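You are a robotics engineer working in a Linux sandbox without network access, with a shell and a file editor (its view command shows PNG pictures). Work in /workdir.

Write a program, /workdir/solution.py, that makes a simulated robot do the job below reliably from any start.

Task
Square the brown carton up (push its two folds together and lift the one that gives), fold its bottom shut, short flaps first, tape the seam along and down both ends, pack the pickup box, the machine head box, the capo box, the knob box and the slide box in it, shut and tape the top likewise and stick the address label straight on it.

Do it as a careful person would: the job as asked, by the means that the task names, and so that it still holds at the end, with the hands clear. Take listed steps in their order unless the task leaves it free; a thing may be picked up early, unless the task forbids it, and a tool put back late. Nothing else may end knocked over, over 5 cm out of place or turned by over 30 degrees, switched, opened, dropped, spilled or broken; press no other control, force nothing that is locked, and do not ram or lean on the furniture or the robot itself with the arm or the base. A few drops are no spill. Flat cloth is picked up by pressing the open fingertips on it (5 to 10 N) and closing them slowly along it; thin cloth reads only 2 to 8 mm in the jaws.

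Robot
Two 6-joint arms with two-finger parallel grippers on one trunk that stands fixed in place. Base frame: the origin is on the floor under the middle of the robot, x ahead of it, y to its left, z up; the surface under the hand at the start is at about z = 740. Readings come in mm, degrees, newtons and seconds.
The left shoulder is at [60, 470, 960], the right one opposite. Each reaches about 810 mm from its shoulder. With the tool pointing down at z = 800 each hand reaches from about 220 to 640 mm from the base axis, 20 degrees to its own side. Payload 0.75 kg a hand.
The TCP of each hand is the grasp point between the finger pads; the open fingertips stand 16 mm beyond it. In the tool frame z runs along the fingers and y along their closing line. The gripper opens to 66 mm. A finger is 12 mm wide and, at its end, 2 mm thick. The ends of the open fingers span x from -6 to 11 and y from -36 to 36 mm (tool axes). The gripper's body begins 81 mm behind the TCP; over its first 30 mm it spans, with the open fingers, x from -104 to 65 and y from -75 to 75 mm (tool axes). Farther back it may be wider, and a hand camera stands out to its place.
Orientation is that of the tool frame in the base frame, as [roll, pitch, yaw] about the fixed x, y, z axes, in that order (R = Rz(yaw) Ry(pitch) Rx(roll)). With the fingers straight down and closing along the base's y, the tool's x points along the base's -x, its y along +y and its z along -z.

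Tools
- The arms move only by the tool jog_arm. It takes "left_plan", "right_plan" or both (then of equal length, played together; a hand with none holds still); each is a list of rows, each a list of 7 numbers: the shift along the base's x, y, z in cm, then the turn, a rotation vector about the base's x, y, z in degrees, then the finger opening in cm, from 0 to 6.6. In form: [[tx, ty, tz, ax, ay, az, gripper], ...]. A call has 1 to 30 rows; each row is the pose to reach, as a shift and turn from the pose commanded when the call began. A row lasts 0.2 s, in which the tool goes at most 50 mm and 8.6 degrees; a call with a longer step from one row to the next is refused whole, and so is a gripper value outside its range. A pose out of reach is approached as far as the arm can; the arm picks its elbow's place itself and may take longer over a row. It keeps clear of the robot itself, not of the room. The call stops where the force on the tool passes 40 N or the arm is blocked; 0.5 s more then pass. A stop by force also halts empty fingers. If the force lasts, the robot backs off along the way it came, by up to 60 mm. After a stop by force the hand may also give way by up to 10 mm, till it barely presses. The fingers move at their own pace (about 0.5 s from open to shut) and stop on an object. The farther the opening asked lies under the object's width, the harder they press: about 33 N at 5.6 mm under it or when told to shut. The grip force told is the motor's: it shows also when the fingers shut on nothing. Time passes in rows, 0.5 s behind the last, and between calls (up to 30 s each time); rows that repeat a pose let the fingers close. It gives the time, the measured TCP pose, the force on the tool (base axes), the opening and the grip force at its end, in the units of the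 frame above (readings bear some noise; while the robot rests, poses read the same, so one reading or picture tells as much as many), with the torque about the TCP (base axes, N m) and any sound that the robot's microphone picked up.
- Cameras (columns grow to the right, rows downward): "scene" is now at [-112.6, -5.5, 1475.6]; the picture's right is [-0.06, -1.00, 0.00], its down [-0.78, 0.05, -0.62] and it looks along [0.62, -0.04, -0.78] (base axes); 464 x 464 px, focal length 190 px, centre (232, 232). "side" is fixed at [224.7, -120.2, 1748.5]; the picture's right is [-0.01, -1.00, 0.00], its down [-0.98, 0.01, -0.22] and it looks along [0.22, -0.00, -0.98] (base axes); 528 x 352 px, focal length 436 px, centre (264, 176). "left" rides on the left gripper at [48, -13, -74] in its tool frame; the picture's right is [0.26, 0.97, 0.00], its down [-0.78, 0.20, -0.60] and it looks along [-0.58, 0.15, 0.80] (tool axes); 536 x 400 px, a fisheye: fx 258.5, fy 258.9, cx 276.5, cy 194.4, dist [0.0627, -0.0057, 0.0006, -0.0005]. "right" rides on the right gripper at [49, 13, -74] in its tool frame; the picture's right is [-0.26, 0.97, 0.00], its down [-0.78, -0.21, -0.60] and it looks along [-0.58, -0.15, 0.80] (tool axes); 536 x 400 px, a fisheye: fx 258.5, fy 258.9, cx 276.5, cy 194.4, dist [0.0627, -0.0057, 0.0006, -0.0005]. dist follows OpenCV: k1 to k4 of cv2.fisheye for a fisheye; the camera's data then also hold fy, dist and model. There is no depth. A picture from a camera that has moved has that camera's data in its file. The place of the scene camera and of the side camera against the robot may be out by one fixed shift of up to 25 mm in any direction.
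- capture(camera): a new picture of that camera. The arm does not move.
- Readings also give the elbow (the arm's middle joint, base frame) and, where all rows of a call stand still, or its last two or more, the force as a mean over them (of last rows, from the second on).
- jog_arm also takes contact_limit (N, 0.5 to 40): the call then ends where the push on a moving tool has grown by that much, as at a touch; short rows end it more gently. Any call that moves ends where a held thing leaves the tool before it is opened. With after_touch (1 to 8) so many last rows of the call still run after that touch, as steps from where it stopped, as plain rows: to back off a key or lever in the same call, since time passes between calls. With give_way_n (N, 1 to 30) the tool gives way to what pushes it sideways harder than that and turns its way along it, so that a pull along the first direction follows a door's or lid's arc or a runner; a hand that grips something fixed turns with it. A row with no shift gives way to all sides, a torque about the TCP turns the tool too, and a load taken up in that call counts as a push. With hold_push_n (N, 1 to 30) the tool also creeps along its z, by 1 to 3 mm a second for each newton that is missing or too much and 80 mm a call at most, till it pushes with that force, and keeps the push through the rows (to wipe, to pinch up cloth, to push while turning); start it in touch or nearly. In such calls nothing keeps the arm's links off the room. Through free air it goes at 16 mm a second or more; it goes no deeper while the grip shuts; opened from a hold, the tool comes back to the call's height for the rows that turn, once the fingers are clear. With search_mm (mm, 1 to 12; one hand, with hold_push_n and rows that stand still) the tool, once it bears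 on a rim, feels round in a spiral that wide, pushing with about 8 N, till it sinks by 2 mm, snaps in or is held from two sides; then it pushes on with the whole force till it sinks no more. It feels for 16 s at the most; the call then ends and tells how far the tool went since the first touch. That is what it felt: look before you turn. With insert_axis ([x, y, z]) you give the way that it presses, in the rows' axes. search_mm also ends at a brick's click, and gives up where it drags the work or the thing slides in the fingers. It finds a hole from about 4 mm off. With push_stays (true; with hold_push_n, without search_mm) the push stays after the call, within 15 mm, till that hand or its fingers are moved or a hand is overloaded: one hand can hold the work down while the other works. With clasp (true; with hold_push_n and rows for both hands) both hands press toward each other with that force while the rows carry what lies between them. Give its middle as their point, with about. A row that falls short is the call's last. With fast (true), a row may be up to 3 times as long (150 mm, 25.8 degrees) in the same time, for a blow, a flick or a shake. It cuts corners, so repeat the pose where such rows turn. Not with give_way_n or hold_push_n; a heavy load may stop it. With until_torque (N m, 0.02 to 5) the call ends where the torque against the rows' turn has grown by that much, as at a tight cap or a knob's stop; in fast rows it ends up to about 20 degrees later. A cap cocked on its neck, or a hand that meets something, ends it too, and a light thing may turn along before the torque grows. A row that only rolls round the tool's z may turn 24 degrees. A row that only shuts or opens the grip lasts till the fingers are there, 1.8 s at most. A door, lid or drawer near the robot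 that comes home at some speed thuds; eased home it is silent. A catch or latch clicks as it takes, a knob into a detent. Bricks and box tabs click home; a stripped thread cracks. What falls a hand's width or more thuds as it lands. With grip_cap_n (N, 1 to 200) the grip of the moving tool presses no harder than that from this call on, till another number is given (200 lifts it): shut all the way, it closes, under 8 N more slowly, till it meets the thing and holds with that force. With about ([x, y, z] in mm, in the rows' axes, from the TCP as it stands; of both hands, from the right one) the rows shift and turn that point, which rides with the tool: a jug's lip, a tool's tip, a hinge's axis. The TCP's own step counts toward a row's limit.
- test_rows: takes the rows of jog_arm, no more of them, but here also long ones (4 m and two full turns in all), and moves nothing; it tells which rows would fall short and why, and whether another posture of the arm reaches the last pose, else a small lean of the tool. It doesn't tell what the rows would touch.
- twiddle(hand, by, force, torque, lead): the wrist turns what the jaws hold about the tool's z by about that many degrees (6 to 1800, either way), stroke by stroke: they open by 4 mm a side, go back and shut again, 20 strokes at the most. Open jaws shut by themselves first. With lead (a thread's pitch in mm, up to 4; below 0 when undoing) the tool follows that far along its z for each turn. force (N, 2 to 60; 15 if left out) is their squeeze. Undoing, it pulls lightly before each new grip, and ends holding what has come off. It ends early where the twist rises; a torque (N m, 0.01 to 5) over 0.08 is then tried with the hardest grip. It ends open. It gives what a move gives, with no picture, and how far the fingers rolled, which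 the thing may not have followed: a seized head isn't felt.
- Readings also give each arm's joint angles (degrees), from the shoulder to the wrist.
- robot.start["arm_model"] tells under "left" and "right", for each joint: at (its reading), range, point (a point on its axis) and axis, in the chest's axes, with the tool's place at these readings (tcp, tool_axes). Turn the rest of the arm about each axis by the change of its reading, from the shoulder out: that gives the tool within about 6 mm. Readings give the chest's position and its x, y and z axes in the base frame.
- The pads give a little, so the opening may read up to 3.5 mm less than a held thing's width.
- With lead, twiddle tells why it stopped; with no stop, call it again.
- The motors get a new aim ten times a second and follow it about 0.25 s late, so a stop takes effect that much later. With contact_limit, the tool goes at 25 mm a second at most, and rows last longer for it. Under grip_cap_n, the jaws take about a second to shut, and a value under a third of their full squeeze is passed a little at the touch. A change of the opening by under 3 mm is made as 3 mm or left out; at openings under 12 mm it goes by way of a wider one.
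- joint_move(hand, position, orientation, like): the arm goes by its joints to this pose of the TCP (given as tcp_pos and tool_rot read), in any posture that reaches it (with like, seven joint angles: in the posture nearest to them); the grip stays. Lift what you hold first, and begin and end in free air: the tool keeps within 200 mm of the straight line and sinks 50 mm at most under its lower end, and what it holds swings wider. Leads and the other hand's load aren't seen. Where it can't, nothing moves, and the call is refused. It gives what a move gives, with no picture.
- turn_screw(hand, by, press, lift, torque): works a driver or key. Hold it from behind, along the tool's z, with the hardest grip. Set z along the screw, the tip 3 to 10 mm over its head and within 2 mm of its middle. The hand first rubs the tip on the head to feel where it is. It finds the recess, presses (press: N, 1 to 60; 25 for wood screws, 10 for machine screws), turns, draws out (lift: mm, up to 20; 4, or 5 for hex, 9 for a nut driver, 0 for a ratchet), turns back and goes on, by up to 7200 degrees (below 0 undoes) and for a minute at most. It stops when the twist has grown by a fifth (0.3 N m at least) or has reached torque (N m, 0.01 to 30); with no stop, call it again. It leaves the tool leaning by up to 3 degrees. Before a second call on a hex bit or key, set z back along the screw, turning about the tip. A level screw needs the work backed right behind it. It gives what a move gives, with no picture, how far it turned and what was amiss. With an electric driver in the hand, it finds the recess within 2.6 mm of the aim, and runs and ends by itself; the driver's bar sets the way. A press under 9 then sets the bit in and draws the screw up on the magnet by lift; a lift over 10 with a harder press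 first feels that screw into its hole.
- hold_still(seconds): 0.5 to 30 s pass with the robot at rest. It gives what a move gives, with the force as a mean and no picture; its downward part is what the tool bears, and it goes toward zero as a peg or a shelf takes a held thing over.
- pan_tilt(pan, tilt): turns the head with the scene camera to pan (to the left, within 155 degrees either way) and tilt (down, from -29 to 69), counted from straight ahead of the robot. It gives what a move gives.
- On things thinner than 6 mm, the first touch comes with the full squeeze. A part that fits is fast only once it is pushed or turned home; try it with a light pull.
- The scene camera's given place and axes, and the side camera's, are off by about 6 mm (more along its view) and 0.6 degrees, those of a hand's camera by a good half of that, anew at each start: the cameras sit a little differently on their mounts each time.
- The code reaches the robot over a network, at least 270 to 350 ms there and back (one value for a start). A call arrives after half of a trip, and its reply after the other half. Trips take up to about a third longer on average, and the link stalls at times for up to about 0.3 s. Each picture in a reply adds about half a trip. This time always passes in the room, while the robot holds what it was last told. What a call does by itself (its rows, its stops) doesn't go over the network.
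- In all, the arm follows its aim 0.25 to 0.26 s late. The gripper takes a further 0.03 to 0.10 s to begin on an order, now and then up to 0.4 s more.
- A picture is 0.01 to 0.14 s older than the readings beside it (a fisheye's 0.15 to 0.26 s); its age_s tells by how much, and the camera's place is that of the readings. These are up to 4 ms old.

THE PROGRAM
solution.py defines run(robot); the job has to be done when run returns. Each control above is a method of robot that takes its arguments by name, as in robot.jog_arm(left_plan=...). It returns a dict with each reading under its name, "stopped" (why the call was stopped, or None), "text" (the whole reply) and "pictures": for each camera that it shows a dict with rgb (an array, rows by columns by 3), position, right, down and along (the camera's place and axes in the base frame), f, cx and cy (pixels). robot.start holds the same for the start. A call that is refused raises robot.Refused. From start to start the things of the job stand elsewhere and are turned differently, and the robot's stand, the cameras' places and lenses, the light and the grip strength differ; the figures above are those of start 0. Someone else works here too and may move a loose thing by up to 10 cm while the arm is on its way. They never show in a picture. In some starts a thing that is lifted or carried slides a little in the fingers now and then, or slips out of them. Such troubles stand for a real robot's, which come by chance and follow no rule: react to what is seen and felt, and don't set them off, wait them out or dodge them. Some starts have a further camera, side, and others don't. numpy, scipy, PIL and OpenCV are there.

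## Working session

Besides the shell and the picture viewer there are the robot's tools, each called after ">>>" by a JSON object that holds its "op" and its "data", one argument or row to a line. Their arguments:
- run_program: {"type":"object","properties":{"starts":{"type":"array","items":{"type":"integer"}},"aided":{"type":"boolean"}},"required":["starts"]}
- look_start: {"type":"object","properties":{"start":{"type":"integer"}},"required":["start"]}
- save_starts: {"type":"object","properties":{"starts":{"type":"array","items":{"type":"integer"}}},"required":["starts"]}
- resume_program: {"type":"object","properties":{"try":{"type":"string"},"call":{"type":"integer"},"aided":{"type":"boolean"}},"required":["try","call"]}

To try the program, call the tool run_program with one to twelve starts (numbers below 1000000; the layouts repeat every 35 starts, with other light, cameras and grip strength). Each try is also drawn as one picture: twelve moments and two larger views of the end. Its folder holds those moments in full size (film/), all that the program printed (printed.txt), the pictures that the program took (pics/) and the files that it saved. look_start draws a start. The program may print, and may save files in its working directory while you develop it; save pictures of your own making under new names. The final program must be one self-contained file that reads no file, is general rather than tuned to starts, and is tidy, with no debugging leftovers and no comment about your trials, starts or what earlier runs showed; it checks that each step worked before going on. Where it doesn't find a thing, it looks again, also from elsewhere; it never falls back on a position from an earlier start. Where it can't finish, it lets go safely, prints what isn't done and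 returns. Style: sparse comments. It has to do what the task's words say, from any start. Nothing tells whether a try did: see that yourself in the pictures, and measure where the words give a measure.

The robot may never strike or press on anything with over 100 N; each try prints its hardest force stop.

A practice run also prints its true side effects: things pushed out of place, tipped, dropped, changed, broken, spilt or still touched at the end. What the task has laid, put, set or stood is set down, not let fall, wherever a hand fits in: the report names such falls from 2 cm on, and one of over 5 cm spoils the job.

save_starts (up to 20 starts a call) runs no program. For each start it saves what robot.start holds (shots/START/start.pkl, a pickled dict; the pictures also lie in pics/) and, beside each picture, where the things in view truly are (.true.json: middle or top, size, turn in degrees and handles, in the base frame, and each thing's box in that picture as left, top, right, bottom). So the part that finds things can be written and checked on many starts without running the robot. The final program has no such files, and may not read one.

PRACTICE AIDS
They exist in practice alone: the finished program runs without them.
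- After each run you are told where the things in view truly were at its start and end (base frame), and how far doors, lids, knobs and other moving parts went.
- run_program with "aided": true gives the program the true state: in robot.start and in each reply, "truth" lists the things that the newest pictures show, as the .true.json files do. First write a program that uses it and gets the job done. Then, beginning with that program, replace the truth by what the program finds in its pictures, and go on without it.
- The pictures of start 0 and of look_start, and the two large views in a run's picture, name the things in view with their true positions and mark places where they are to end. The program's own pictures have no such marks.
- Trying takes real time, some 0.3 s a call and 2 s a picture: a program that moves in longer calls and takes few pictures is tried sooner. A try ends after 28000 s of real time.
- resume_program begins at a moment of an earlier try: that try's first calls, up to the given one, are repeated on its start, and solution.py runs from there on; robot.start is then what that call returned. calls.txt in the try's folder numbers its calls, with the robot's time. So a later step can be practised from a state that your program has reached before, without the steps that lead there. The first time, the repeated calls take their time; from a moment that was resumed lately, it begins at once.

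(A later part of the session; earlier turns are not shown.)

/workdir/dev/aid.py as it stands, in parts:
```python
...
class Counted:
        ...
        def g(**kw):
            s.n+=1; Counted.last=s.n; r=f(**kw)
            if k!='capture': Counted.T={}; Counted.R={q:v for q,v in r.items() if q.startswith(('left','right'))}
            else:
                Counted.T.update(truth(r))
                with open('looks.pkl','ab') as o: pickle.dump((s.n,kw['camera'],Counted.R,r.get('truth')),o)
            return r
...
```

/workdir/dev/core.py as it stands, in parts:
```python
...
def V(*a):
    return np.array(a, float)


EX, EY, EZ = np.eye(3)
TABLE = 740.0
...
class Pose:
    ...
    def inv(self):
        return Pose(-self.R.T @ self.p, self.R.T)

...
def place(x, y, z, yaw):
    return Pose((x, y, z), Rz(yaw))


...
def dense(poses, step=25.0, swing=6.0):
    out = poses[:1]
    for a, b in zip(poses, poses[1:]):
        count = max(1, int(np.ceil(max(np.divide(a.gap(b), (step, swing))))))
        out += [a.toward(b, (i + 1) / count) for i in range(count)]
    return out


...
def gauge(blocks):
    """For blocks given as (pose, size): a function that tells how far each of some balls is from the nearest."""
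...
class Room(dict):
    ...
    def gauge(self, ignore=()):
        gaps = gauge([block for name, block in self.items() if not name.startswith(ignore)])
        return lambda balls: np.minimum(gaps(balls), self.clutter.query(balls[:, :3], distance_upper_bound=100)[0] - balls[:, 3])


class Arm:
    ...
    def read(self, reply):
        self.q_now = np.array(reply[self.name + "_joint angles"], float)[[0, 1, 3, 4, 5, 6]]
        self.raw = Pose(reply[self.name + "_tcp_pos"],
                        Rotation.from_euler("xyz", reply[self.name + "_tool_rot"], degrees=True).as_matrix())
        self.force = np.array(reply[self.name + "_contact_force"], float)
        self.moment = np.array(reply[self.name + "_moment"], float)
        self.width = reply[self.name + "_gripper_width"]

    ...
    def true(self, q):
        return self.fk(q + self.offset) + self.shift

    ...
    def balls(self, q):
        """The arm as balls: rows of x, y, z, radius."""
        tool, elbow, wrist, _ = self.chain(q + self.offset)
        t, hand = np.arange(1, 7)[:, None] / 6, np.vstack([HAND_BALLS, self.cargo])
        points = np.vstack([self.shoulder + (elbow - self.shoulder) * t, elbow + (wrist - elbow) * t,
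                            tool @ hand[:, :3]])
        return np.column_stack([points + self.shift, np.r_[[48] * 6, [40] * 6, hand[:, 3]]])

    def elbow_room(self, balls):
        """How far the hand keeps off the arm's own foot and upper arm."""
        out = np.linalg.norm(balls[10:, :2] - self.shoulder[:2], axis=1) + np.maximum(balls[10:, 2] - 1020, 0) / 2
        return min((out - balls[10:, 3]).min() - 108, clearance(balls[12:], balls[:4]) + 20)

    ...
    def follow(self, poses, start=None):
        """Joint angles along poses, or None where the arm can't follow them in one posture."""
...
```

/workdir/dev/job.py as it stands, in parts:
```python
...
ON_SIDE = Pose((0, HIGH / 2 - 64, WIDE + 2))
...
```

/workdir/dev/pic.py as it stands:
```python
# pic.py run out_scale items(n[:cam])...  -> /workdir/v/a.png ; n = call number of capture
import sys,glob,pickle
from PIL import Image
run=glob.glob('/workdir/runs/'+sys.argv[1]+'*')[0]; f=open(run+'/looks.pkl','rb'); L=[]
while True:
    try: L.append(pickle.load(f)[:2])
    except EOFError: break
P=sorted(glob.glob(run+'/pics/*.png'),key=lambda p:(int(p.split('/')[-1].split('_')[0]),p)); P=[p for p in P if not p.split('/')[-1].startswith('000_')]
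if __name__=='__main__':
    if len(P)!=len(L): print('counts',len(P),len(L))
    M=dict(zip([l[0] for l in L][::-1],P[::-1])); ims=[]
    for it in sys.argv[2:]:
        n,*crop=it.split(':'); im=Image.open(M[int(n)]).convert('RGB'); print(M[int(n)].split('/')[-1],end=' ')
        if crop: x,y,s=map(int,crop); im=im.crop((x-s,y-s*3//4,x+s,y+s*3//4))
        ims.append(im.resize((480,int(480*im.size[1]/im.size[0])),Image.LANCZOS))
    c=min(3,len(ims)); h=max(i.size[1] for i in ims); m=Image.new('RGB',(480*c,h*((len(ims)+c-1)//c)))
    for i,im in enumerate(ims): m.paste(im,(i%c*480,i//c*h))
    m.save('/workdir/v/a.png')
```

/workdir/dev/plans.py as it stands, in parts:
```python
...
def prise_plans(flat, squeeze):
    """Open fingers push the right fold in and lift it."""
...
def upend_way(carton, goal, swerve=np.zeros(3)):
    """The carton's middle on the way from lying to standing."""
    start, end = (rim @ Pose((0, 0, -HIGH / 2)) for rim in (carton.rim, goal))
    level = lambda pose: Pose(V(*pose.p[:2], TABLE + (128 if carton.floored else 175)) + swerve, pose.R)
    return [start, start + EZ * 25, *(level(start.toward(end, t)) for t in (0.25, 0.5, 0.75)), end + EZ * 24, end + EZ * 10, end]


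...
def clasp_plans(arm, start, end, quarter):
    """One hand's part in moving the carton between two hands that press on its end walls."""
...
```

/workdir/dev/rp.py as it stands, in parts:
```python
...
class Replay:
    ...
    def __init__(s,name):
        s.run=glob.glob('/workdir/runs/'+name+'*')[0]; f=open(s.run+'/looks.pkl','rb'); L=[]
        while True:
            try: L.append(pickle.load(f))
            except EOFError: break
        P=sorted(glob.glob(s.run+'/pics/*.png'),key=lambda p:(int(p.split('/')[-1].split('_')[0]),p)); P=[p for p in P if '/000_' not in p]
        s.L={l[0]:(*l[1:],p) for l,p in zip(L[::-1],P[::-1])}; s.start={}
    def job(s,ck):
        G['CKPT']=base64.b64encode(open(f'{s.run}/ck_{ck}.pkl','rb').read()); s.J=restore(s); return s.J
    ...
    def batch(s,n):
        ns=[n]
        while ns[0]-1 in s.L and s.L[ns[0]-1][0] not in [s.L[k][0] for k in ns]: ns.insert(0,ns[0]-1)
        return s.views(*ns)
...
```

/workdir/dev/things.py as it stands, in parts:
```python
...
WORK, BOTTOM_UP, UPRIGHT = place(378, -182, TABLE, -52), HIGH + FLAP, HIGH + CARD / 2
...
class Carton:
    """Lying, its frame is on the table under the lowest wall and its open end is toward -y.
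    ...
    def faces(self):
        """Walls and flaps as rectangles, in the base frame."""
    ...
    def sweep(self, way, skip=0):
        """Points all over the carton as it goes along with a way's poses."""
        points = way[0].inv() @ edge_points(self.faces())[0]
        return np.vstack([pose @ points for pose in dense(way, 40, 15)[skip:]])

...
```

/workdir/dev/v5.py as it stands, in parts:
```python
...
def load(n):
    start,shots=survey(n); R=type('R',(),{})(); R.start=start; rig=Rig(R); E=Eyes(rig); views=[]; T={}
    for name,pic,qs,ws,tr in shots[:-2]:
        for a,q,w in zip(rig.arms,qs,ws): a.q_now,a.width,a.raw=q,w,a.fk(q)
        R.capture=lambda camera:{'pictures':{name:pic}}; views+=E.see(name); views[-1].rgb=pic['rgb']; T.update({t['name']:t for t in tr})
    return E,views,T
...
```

View /workdir/v/a.png

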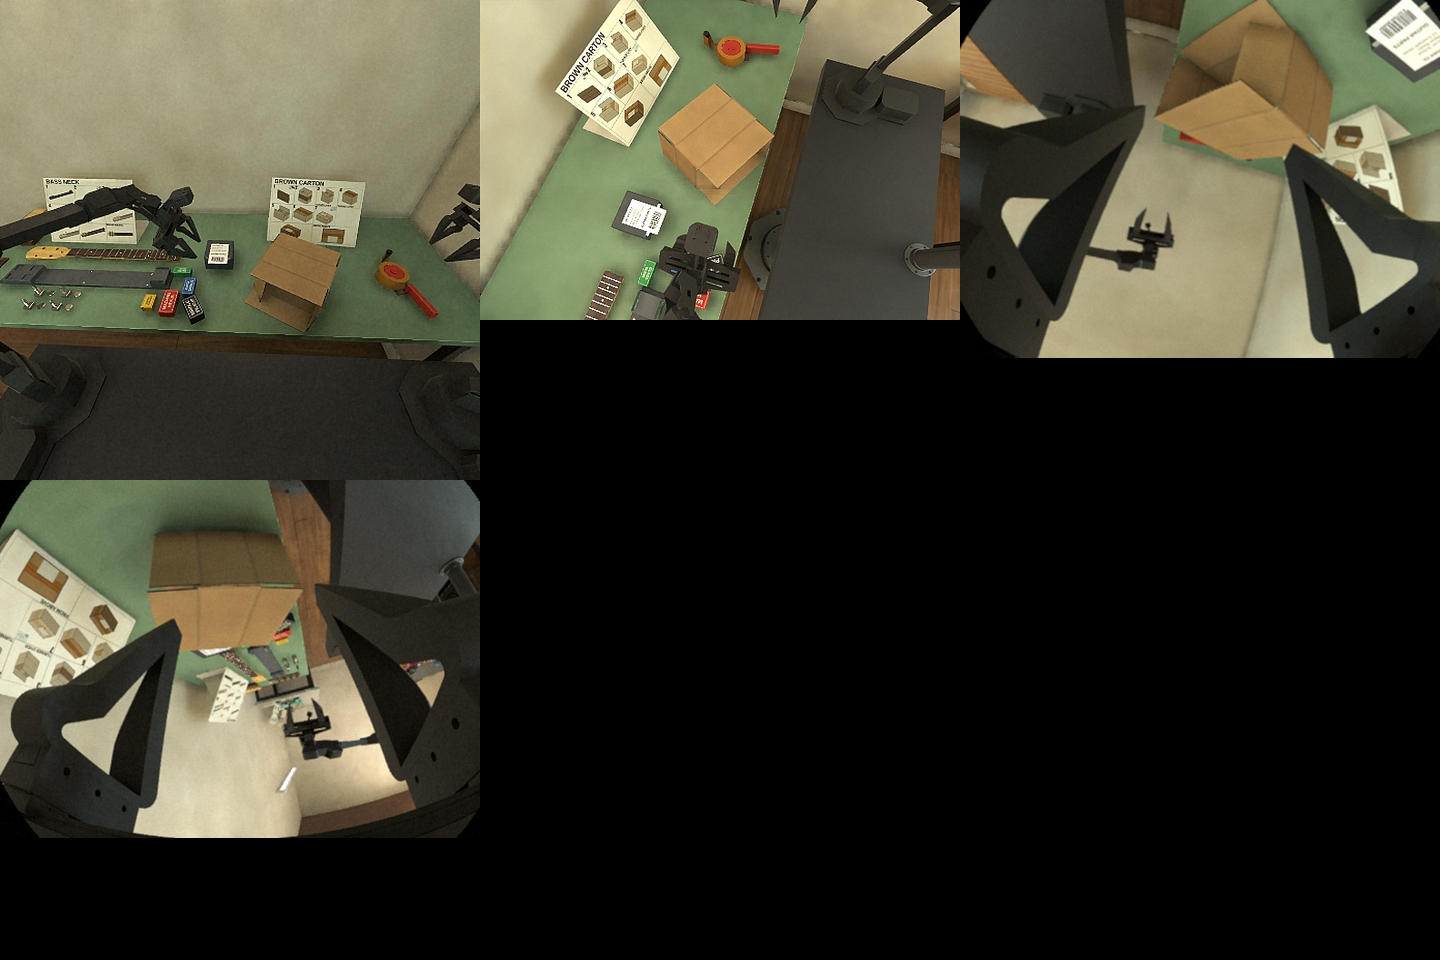

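```bash
cd /workdir; cat > /tmp/a.py <<'E'
exec(open('/workdir/dev/rp.py').read())
for yaw in (-90,-100,-113,-118):
    c=Carton(place(440,-150,TABLE,yaw),skew=84); pts=c.sweep(upend_way(c,WORK+EZ*BOTTOM_UP),2)
    way=dense(upend_way(c,WORK+EZ*BOTTOM_UP),40,15); P=way[0].inv()@c.faces().reshape(-1,3)
    print(yaw,[round((w@P)[:,2].min()-TABLE) for w in way])
R=Replay('082_start2'); J=R.job(2)
print({k:(v[0].p,round(v[0].yaw),v[1]) for k,v in J.room.items() if k.startswith(('gun','feeder'))})
E
python3 /tmp/a.py; python3 dev/pic.py 082_start2 164 165 166 167
```

```text
-90 [2, 27, 30, 38, 20, 9, 6, 11, 14, 24, 10, 0]
-100 [2, 27, 28, 36, 16, 5, 2, 8, 12, 24, 10, 0]
-113 [2, 27, 27, 32, 12, 0, -2, 4, 10, 24, 10, 0]
-118 [2, 27, 26, 31, 11, -1, -4, 3, 9, 24, 10, 0]
{'gun': (array([ 477.9, -737. ,  769. ]), 10, (108, 108, 58)), 'gun handle': (array([ 451.8, -785.6,  769. ]), 10, (310, 58, 40)), 'feeder': (array([529. , -31.7, 778. ]), 0, (142, 120, 76))}
186_scene.png 187_side.png 188_right.png Traceback (most recent call last):
  File "/workdir/dev/pic.py", line 13, in <module>
    n,*crop=it.split(':'); im=Image.open(M[int(n)]).convert('RGB'); print(M[int(n)].split('/')[-1],end=' ')
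                                         ~^^^^^^^^
KeyError: 167
```

View /workdir/v/a.png

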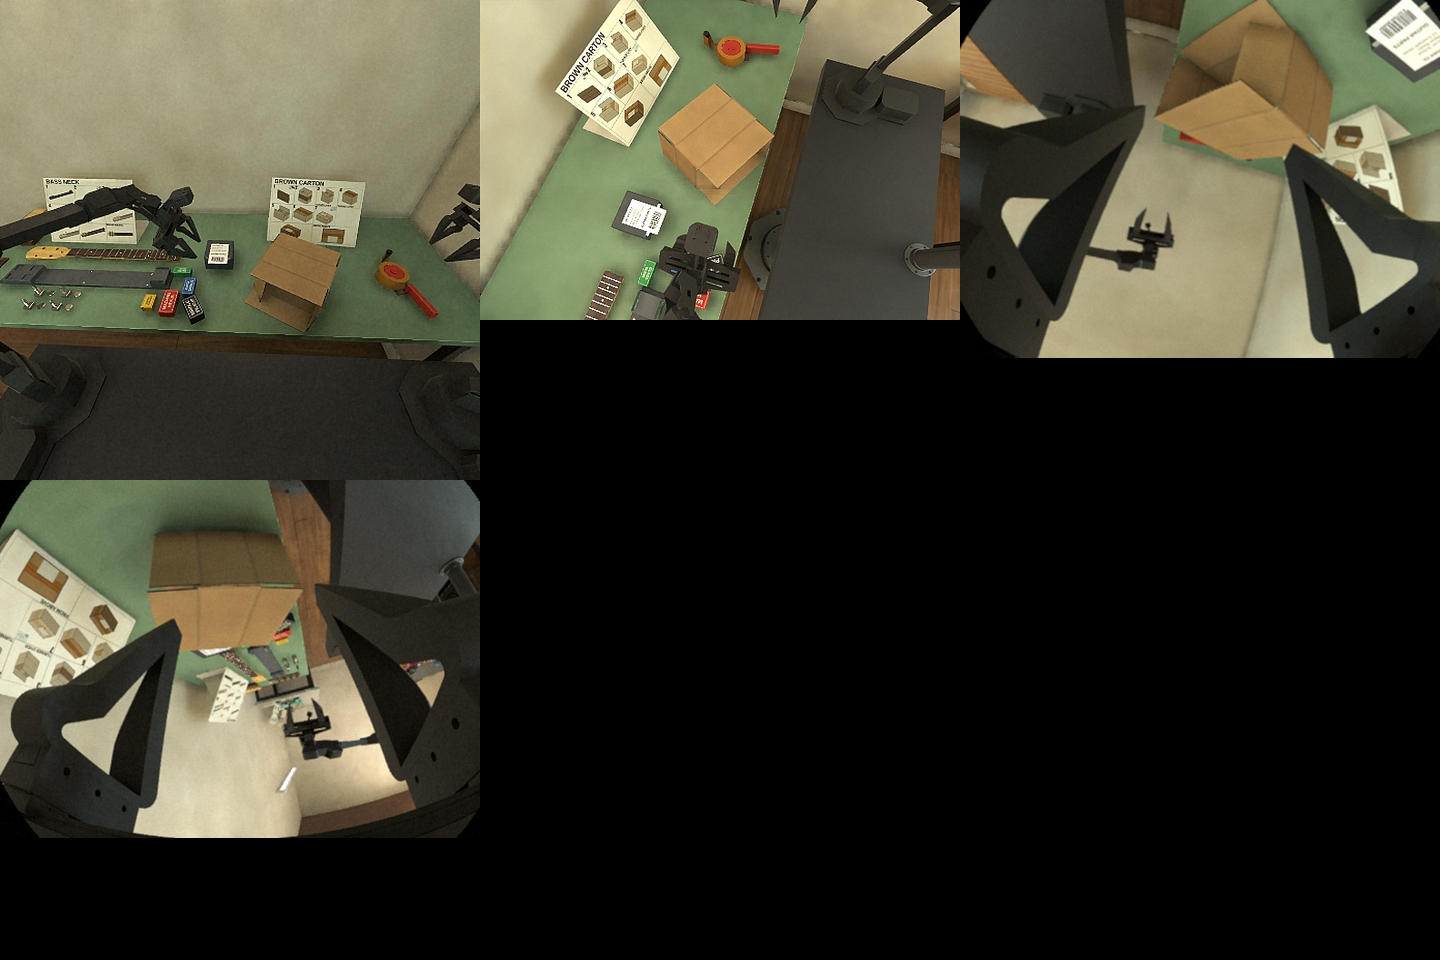

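```bash
cd /workdir; grep -E "stock|see gun" runs/082_start2/log.txt; python3 dev/pic.py 082_start2 154 155 157; python3 - <<'E'
import json,glob
for f in glob.glob('/workdir/shots/2/pics/*scene*.true.json')+glob.glob('/workdir/shots/2/*scene*.true.json'):
    for t in json.load(open(f)):
        if 'gun' in t['name'] or 'tape' in t['name']: print(t)
E
```

```text
stock 0.98 [(574, 42), (58, 7), (265, 55), (345, 0), (540, 0), (158, 0), (271, 9)]
176_scene.png 177_side.png 179_right.png Traceback (most recent call last):
  File "<stdin>", line 4, in <module>
TypeError: string indices must be integers, not 'str'
```

View /workdir/v/a.png

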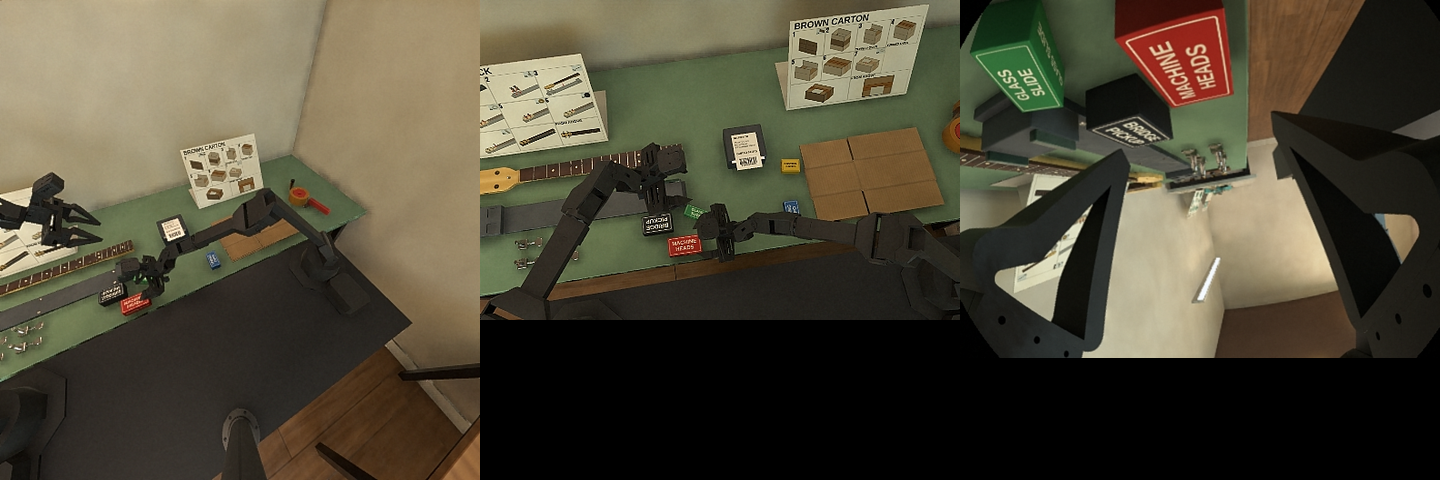

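```bash
cd /workdir; sed -i "s#glob.glob('/workdir/runs/'+sys.argv\[1\]+'\*')\[0\]#sorted(glob.glob('/workdir/runs/'+sys.argv[1]+'*'))[0]#" dev/pic.py; sed -i "s#glob.glob('/workdir/runs/'+name+'\*')\[0\]#sorted(glob.glob('/workdir/runs/'+name+'*'))[0]#" dev/rp.py
cat > /tmp/a.py <<'E'
exec(open('/workdir/dev/rp.py').read())
R=Replay('082_start2'); J=R.job(2)
print({k:(v[0].p,round(v[0].yaw),v[1]) for k,v in J.room.items() if k.startswith(('gun','feeder'))})
v=R.batch(167); print({k:(t.get('centre'),t.get('yaw')) for k,t in R.T.items() if 'gun' in k})
p=prise_plans(place(373.8,-46.8,TABLE,-102),44)[1]
a=J.right; path=a.follow(dense(sum(p[:2],[])),V(-6.8,9.8,148.1,-105.5,-46.3,30.9))
for q in path[-3:]:
    B=a.balls(q); print(q,{n:(round(g.min()),int(g.argmin())) for n,b in J.room.items() for g in [gauge([b])(B)] if g.min()<30}, a.elbow_room(B))
print(B[8:])
E
python3 /tmp/a.py; python3 dev/pic.py 082_start2 164 165 167
```

```text
{'gun': (array([ 452.1, -441.5,  769. ]), 9, (108, 108, 58)), 'gun handle': (array([ 424.4, -489.2,  769. ]), 9, (310, 58, 40)), 'feeder': (array([604.9, 264.7, 778. ]), -8, (142, 120, 76))}
{'red tape gun': ([414.0, -452.0, 769.0], 9.0)}
[ -6.8  29.3 146.6 -87.8 -43.8   6.1] {'table': (-4, 21), 'carton': (23, 21), 'gun': (23, 15), 'gun handle': (12, 18)} 51.22483218266325
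[ -2.4  29.2 146.2 -83.9 -43.4   6.7] {'table': (-4, 21), 'carton': (6, 21), 'gun': (18, 15), 'gun handle': (28, 15)} 60.021149821026
[  1.9  29.2 145.5 -80.3 -43.    7.7] {'table': (-3, 21), 'carton': (-11, 21), 'gun': (13, 15)} 69.81891836660941
[[ 271.8 -462.8 1043.2   40. ]
 [ 276.4 -462.6  993.4   40. ]
 [ 280.9 -462.5  943.6   40. ]
 [ 285.5 -462.4  893.8   40. ]
 [ 291.3 -434.8  865.7   42. ]
 [ 297.2 -407.2  837.4   42. ]
 [ 251.8 -380.2  820.4   34. ]
 [ 349.6 -401.   820.4   34. ]
 [ 308.7 -353.2  899.6   34. ]
 [ 305.3 -369.1  862.2   26. ]
 [ 296.  -412.7  769.5   22. ]
 [ 306.8 -362.2  791.4   34. ]
 [ 311.6 -339.4  768.1   18. ]
 [ 315.4 -321.4  746.9   10. ]]
186_scene.png 187_side.png 189_right.png 
```

View /workdir/v/a.png

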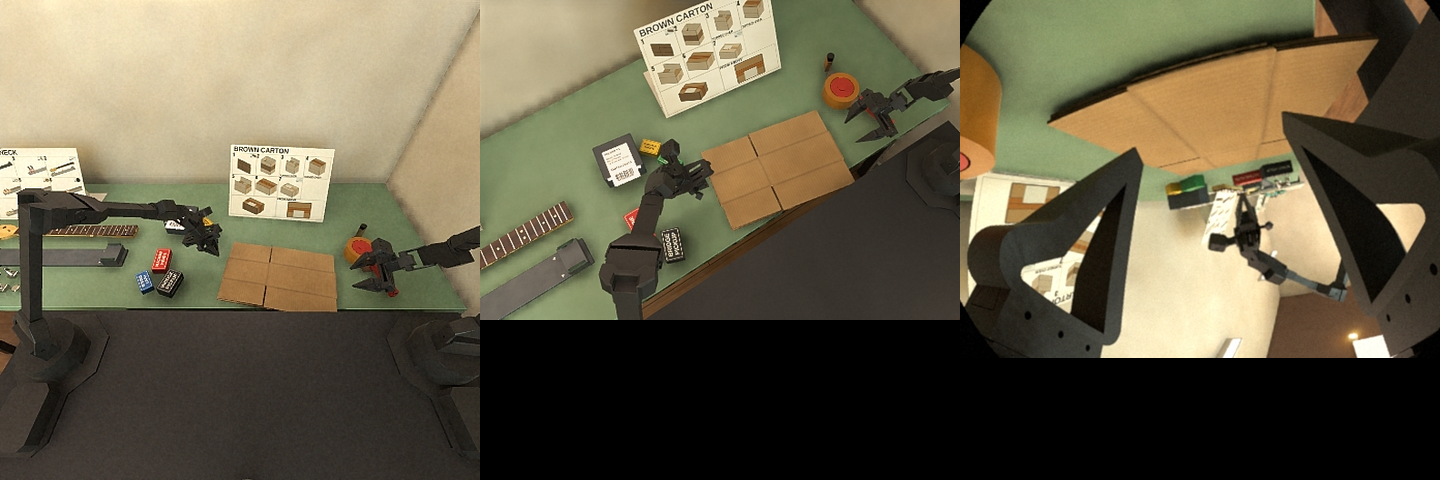

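```bash
cd /workdir; f(){ grep -vE "see (pickup|machine|capo|knob|slide)|begin aim|alt|in the way" | cut -c1-215 | sed -E 's/ (btf|ltf|ftf|rtf)=-?0 / /g'; }; echo == 8; awk '/===== 4/,/===== 6/' runs/082_start8/log.txt | f | tail -n +14 | awk '!seen[substr($0,1,16)]++' | head -24; echo == 3;  awk '/===== 4/,/===== 6/' runs/082_start3/log.txt | f | head -16;  echo == 13;  awk '/===== 6/,/===== 8/' runs/082_start13/log.txt | f | head -12
```

```text
== 8
  see carton #372 116/12 [ 380.2 -194.7  922. ] -60 S skew 88(87.6) flaps [90. 90. 66. 46.]([88.8, 88.7, 52.9, 45.6]) err[ 1.6 -0.9] 0.5
CHECKPOINT 5 372
===== 5 tape the bottom t 734.8 call 372
  see gun #375 76/2 [ 584.2 -483.7  769. ] -9 
begin fetch_gun right inf None 90 None
WHY follow9/21 follow7/22 follow7/21 follow6/24 follow6/22 follow6/21 follow3/25 follow3/22 follow3/21 follow3/20 follow2/24 follow2/22 follow2/21 follow14/21 follow1/25 follow1/24 follow1/22 follow1/21 l
MISHAP the right arm can't work at [ 546. -512.  989.]
  see gun #378 76/3 [ 584.2 -483.8  769. ] -9 
  see gun #381 74/3 [ 584.2 -483.8  769. ] -9 
WHY follow9/22 follow7/22 follow6/24 follow6/22 follow3/24 follow3/22 follow3/21 follow2/24 follow2/22 follow2/21 follow14/21 follow1/24 follow1/22 follow1/21 limits
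  see gun #384 74/2 [ 584.2 -483.8  769. ] -9 
MISHAP the tape doesn't take
  see carton #388 115/8 [ 380.3 -194.7  922. ] -59 S skew 87(87.6) flaps [90. 91. 52. 46.]([88.8, 88.7, 52.9, 45.6]) err[ 1.4 -0.5] 0.5
TAPE [0.0, 0.0, 0.0, 0.0, 0.0, 0.0, 0.0] [90.  90.6 51.6 45.8]
  see carton #392 122/8 [ 380.2 -194.8  922. ] -60 S skew 87(87.6) flaps [90. 91. 52. 46.]([88.8, 88.7, 52.9, 45.6]) err[ 1.3 -0.5] 0.5
  see gun #395 75/3 [ 584.2 -483.8  769. ] -9 
  see gun #398 75/3 [ 584.2 -483.9  769. ] -9 
WHY follow8/21 follow7/21 follow7/20 follow6/24 follow6/22 follow6/21 follow3/24 follow3/22 follow3/21 follow3/20 follow2/24 follow2/22 follow2/21 follow2/20 follow14/21 follow1/25 follow1/24 follow1/23 f
  see gun #401 74/2 [ 584.3 -483.8  769. ] -9 
  see gun #404 75/3 [ 584.1 -483.8  769. ] -9 
WHY follow8/20 follow7/22 follow7/21 follow6/25 follow6/22 follow6/21 follow3/24 follow3/22 follow3/21 follow2/25 follow2/22 follow2/21 follow14/21 follow1/25 follow1/24 follow1/22 follow1/21 follow1/20 l
  see carton #408 116/11 [ 380.3 -194.9  922. ] -59 S skew 88(87.6) flaps [90. 91. 65. 46.]([88.8, 88.7, 52.9, 45.6]) err[ 1.7 -1. ] 0.6
  see carton #412 105/13 [ 380.4 -195.1  922. ] -59 S skew 88(87.6) flaps [90. 91. 62. 46.]([88.8, 88.7, 52.9, 45.6]) err[ 1.7 -1.3] 0.6
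  see gun #415 77/2 [ 584.1 -483.8  769. ] -9 
== 3
===== 4 fold the bottom shut t 782.5 call 413
  see carton #417 162/9 [ 380.8 -179.7  922. ] -52 S skew 80(79.3) flaps [28.  0. -4.  1.]([28.8, -0.0, -3.4, 0.2]) err[ 4.7 -1.1] 0.2
begin fold_short_and_near left 1.0 [0] 6 [ 71.4  13.3  90.3 -24.5  38.7 -58.1]
begin fold_short_and_near right 1.6 [0] 2 [27.2 26.8 56.1  1.6 98.3 -9.1]
short flaps #434 l e[ 4.7  0.5 16.2] F[-6.7  0.2  8.9] w66 r e[8.3 2.4 8.8] F[ 7.1  1.6 10. ] w64  | C[325, -249, 873] yaw-51 tilt90 bbf=0 fbf=-5.2 lbf=38.2 lw=79.9 rbf=-0 
wedge #435 l e[ 1.6 -1.4 12.5] F[-20.2   2.1   9.4] w64 r e[33.1  4.8 17.1] F[21.3  1.1 17.5] w62  | C[333, -255, 881] yaw-48 tilt90 bbf=-1.2 btf=0.3 fbf=-3.8 lbf=54.8 lw=84.6 rbf=-0 
begin fold_short_and_near left 2.1 [2] 12 [ 89.5  34.1  64.4 -46.8  45.2  59.8]
  see carton #441 52/53 [ 398.4 -196.4  922. ] -48 S skew 85(81.0) flaps [66. 10.  1. -4.]([33.6, -0.0, -3.3, -0.6]) err[ 13.8 -10.1] 0.8
MISHAP the carton isn't to be seen
  see carton #450 145/5 [ 404.6 -190.6  922. ] -39 S skew 79(None) flaps [26.  1. -3.  1.]([26.2, -0.0, -3.0, -0.3]) err[ 4.4 -1.8] 0.3
begin clasp left 2.2 [2] 30 [ 81.3  30.4  91.5 -83.7  36.3  13.9]
begin clasp right 2.8 [18] 30 [  2.5  49.2  54.6  50.6 104.2 -60.3]
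clasp1 #455 l e[-1.8 -1.5 -2.5] F[-5.8  3.8  0.7] w0 r e[ 3.6 -0.5  1. ] F[7.6 4.1 0. ] w0  | C[354, -246, 871] yaw-18 tilt90 fbf=-9.2 lbf=26.9 ltf=0.4 lw=67.2 rbf=-0 
clasp2 #456 l e[-0.9 -0.4 -0.4] F[ 3.6 -3.2 -2.2] w0 r e[2.2 0.6 0.6] F[ 5.8  3.3 -2.3] w0  | C[325, -223, 871] yaw-25 tilt90 fbf=-10.1 lbf=26.7 ltf=0.4 lw=65.3 rbf=-0 
clasp3 #457 l e[-0.9  1.2 -3.4] F[-0.4  0.7  1.3] w0 r e[ 2.2 -0.2  0.3] F[ 1.1 -0.4  1.5] w0  | C[325, -223, 871] yaw-25 tilt90 fbf=-10 lbf=26.5 ltf=0.4 lw=65.2 rbf=-0 
eased #458 l e[-0.3  0.7 -2.1] F[ 1.7 -0.7  1.3] w0 r e[-0.1  0.  -1.6] F[0.6 1.3 0.5] w0  | C[325, -223, 871] yaw-25 tilt90 fbf=-9.8 lbf=26.3 ltf=0.4 lw=65.5 rbf=-0 
== 13
===== 6 turn it on its side t 1111.1 call 583
  see carton #587 164/3 [ 372.9 -180.1  922. ] -60 S skew 88(88.0) flaps [90. 91. 88. 83.]([89.7, 89.7, 89.9, 90.0]) err[-5.6 -0.5] -0.0
begin clasp left 6.6 [10] 20 [ 79.   28.2  92.3 -60.3  39.4 -46.3]
begin clasp right 2.2 [12] 20 [  -9.8   27.2  121.6   93.2   76.  -136. ]
clasp1 #594 l e[-6.1 -0.2 -2.5] F[-21.6   1.6   6.5] w0 r e[18.2  4.3  1.2] F[15.7  2.4 -0.2] w0  | C[312, -224, 872] yaw-59 tilt90 bbf=90 fbf=89.9 lbf=89.7 ltf=0.9 lw=88 rbf=89.7 
clasp2 #595 l e[-17.3 -16.8 -13.5] F[-14.6  -2.9   7.5] w0 r e[ 7.2 -0.9  1.2] F[ 3.8 -5.1  1.9] w0  | C[450, -162, 907] yaw-61 tilt177 bbf=89.9 fbf=89.9 lbf=89.7 ltf=0.9 lw=88 rbf=89.7 
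clasp3 #596 l e[-14.5 -19.6  -1.8] F[-20.2  -4.   13.8] w0 r e[10.1 -0.7  1.2] F[8.8 0.4 3.7] w0  | C[446, -167, 905] yaw-61 tilt180 bbf=89.9 fbf=89.9 lbf=89.7 ltf=0.9 lw=88 rbf=89.7 
eased #597 l e[-11.1  -7.7  -0.6] F[ 9.4  5.4 10.7] w0 r e[0.4 2.6 2. ] F[ 0.7  2.4 -2.6] w0  | C[432, -161, 906] yaw-61 tilt180 bbf=89.9 fbf=89.8 lbf=89.7 ltf=0.9 lw=88 rbf=89.7 
let go #598 l e[-16.7 -16.1 -11.6] F[ 5.   1.7 -4.5] w0 r e[-0.  -0.3  1.6] F[ 0.1  0.3 -2.2] w0  | C[394, -111, 916] yaw-63 tilt176 bbf=89.9 fbf=89.8 ftf=0.9 lbf=89.7 ltf=0.9 lw=88 
  see carton #604 79/42 [316.3  86.8 922. ] -36 S skew 85(88.1) flaps [90. 93. 96. 92.]([89.7, 89.7, 89.8, 89.8]) err[-56.6 -64.4] -3.4
begin clasp left 2.3 [1] 30 [ 92.1 -15.2 149.4 101.7 -43.   21.4]
begin clasp right 2.8 [18] 30 [ 31.8  53.6  46.   60.   83.2 -42. ]
```

```bash
cd /workdir; for d in runs/075_start13 runs/075_start22 runs/075_start3 runs/082_start0 runs/082_start6; do echo "== $d"; awk '/===== 6/,/===== 7/' $d/log.txt | grep -E "begin clasp left|^clasp[12]|^let go" | cut -c1-135 | head -8; done; cat > /tmp/a.py <<'E'
exec(open('/workdir/dev/rp.py').read())
R=Replay('082_start13'); J=R.job(6); a=J.left
fr=place(372.9,-180.1,922,-60); p=clasp_plans(a,fr-EZ*64,J.lying@ON_SIDE,90)[10]
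path=a.follow(dense(sum(p,[]),20,8),V(79,28.2,92.3,-60.3,39.4,-46.3)); print(np.array(path)[::2]); print(J.lying.p,J.lying.yaw,a.offset)
E
python3 /tmp/a.py; python3 dev/pic.py 082_start13 584 586 587 601 602 603
```

```text
== runs/075_start13
begin clasp left 6.7 [10] 20 [ 81.2  31.3  86.9 -58.3  45.9 -44.2]
clasp1 #508 l e[-5.3 -2.5 -1.6] F[-23.1   3.1   5.8] w0 r e[18.4  3.5  2.3] F[16.7  3.1 -4.9] w0  | C[319, -233, 872] yaw-53 tilt90 bbf
clasp2 #509 l e[-4.4  3.6 -6.7] F[-16.3  -0.2   1.2] w0 r e[18.5 -4.8 -0.9] F[ 5.1 -7.1  1. ] w0  | C[460, -170, 918] yaw-66 tilt179 bb
let go #512 l e[-1.6 -0.1 -3.4] F[ 6.2  0.2 -3.8] w0 r e[ 2.2 -0.3  1.8] F[-1.1 -1.6 -1.9] w0  | C[426, -126, 918] yaw-73 tilt174 bbf=9
begin clasp left 2.1 [4] 30 [ 42.8  32.1 107.9 -64.6 -39.9 -53.4]
clasp1 #530 l e[ -9.8   7.4 -11.4] F[-19.1  -2.8   2. ] w0 r e[14.5  4.9 -0.6] F[14.4  4.4  0.1] w0  | C[443, -140, 905] yaw-79 tilt180
clasp2 #531 l e[ -7.8   3.9 -10.4] F[-14.1  -3.8   2.2] w0 r e[17.6  3.1 -0.8] F[ 8.3 -3.9  1.5] w0  | C[458, -172, 905] yaw-68 tilt180
let go #534 l e[-2.   0.2 -1.6] F[ 3.6  1.4 -4. ] w0 r e[2.1 0.8 2.5] F[-0.6  0.1 -1.9] w0  | C[459, -172, 905] yaw-67 tilt180 bbf=90.1
== runs/075_start22
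begin clasp left 6.9 [10] 20 [ 81.7  34.1  81.4 -53.5  52.9 -37.3]
clasp1 #453 l e[-6.  -3.5  0.1] F[-21.1   4.4   4.9] w0 r e[15.   1.7  3.6] F[15.7  3.3 -4.9] w0  | C[324, -236, 873] yaw-49 tilt90 bbf
clasp2 #454 l e[-3.8  3.7 -5.4] F[-16.7   1.5   1.4] w0 r e[15.8 -6.6 -1. ] F[ 6.8 -8.6  0.1] w0  | C[452, -174, 917] yaw-67 tilt179 bb
let go #457 l e[-0.7 -0.4  0.4] F[ 6.1  1.1 -3. ] w0 r e[ 0.1 -0.3  2.2] F[-0.9  0.3 -1.3] w0  | C[417, -126, 905] yaw-74 tilt180 bbf=9
begin clasp left 2.1 [4] 30 [ 42.5  32.  108.  -59.6 -38.5 -50.3]
clasp1 #470 l e[ -9.3   6.2 -12.4] F[-17.9  -3.8   1.5] w0 r e[13.1  2.1  0.4] F[14.2  4.3 -0.5] w0  | C[434, -144, 905] yaw-79 tilt180
clasp2 #471 l e[ -7.3   3.8 -12.3] F[-15.   -2.2   1.7] w0 r e[15.8  2.3 -2.8] F[ 9.2 -3.3  1. ] w0  | C[452, -172, 908] yaw-68 tilt179
let go #474 l e[-0.1  0.4 -1.3] F[ 3.3  2.1 -3.4] w0 r e[0.9 1.1 0.9] F[-0.6 -0.6 -2.8] w0  | C[454, -174, 905] yaw-67 tilt180 bbf=90 f
== runs/075_start3
begin clasp left 9.2 [8] 20 [ 82.5  31.6  88.9 -68.7  48.9 -28.6]
clasp1 #523 l e[-5.7 -4.  -2.7] F[-20.2   2.7   4. ] w0 r e[17.   2.8  2.6] F[17.   3.1 -4. ] w0  | C[321, -232, 873] yaw-49 tilt90 bbf
clasp2 #524 l e[-5.7  2.4 -8.9] F[-16.2   2.6   1.1] w0 r e[17.1 -6.2 -1.5] F[ 9.2 -8.9  0.9] w0  | C[435, -168, 915] yaw-66 tilt178 bb
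let go #527 l e[-0.4 -1.   0.6] F[ 4.6 -0.1 -3.2] w0 r e[-0.4 -0.1  1.2] F[-1.8 -0.7 -1.5] w0  | C[414, -127, 905] yaw-68 tilt180 bbf=9
begin clasp left 2.0 [4] 30 [ 48.2  29.2 114.2 -46.9 -32.8 -62.2]
clasp1 #542 l e[ -9.3   5.1 -13.1] F[-20.5  -1.9   1.4] w0 r e[15.5  3.  -0.2] F[14.9  5.6  0.5] w0  | C[427, -133, 905] yaw-72 tilt180
clasp2 #543 l e[ -7.3   3.6 -12.1] F[-17.8  -2.3   1.1] w0 r e[17.1  1.1 -2.1] F[10.3 -4.   1.7] w0  | C[433, -169, 908] yaw-67 tilt179
let go #546 l e[-0.1  0.5 -0.1] F[ 3.4  2.  -2.7] w0 r e[0.  0.1 0.6] F[-0.3 -0.3 -2.5] w0  | C[436, -172, 905] yaw-67 tilt180 bbf=90 f
== runs/082_start0
begin clasp left 2.0 [4] 30 [  74.3   28.3  100.2   67.7  -25.3 -143.6]
clasp1 #737 l e[-7.  -7.5 -9.4] F[-21.3   1.8   3.1] w0 r e[20.5 -5.4  1.2] F[22.7  5.4  0.3] w0  | C[341, -269, 871] yaw-49 tilt90 bbf
clasp2 #738 l e[ -6.6  -6.5 -12.5] F[-9.5 -2.4 -3.3] w0 r e[20.9 -5.5  0.2] F[20.   5.3 -0.9] w0  | C[318, -237, 875] yaw-52 tilt90 bbf
let go #741 l e[-1.6  0.3 -2.6] F[ 4.4 -1.8 -2.4] w0 r e[ 0.6 -1.2  0.8] F[-5.5 -6.1 -0.6] w0  | C[319, -236, 871] yaw-52 tilt90 bbf=90
begin clasp left 8.0 [2] 20 [ 83.6  39.7  76.7 -61.7  64.  -44.7]
clasp1 #752 l e[-5.9 -5.1 -0. ] F[-22.1   3.8   5.5] w0 r e[19.9  2.8  2.8] F[19.   3.3 -4.9] w0  | C[325, -244, 873] yaw-50 tilt90 bbf
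clasp2 #753 l e[-5.5  2.1 -7.5] F[-17.1   1.2   0.1] w0 r e[18.7 -7.2 -2.5] F[ 6.7 -8.4 -0.5] w0  | C[454, -173, 915] yaw-66 tilt179 bb
let go #756 l e[-0.7 -0.3 -1.8] F[ 6.   0.2 -2.1] w0 r e[ 0.3 -1.5  1.3] F[-2.2 -2.  -2.3] w0  | C[424, -122, 905] yaw-72 tilt180 bbf=9
== runs/082_start6
begin clasp left 3.7 [3] 20 [ 80.3  37.2  81.  -60.7  59.7 135.6]
clasp1 #633 l e[-4.7 -2.  -1.8] F[-20.7   3.5   4. ] w0 r e[15.1  2.9  2.3] F[14.9  2.5 -3.9] w0  | C[325, -245, 872] yaw-54 tilt90 bbf
clasp2 #634 l e[-4.   2.9 -5.9] F[-14.8  -0.3   1.6] w0 r e[15.7 -4.2 -1.9] F[ 5.8 -7.6  0.1] w0  | C[452, -177, 918] yaw-66 tilt179 bb
let go #637 l e[-0.5  1.4 -0.4] F[ 6.   1.  -2.5] w0 r e[1.6 0.6 3.4] F[-1.1 -0.5 -2.3] w0  | C[454, -180, 905] yaw-67 tilt180 fbf=90.2
[[  79.    28.2   92.3  -60.3   39.4  -46.3]
 [  78.7   32.1   91.4  -63.1   37.7  -42.7]
 [  77.9   36.6   86.1  -62.3   37.5  -44.3]
 [  77.4   37.4   80.5  -57.8   39.7  -50.7]
 [  73.6   33.4   80.7  -44.3   34.9  -60.4]
 [  68.2   31.6   81.   -23.3   29.3  -75.6]
 [  62.7   31.5   80.2    2.4   28.2  -95.3]
 [  57.2   33.1   78.5   26.1   31.9 -112.8]
 [  52.2   36.3   75.4   43.4   39.3 -123.3]
 [  47.9   41.5   71.6   56.2   47.6 -129.1]
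 [  44.3   48.6   66.5   66.3   56.1 -131.6]
 [  42.8   54.8   63.2   71.4   59.9 -133.6]
 [  42.1   60.    60.3   74.2   61.6 -135.4]
 [  40.3   53.4   74.4   76.9   61.5 -143.9]
 [  39.    46.1   82.7   76.6   62.4 -145.1]]
[ 452. -170.  740.] -66.0 [-0.8 -0.4 -0.   2.6  2.7  2.5]
609_scene.png 611_left.png 612_right.png 626_scene.png 627_side.png 628_left.png 
```

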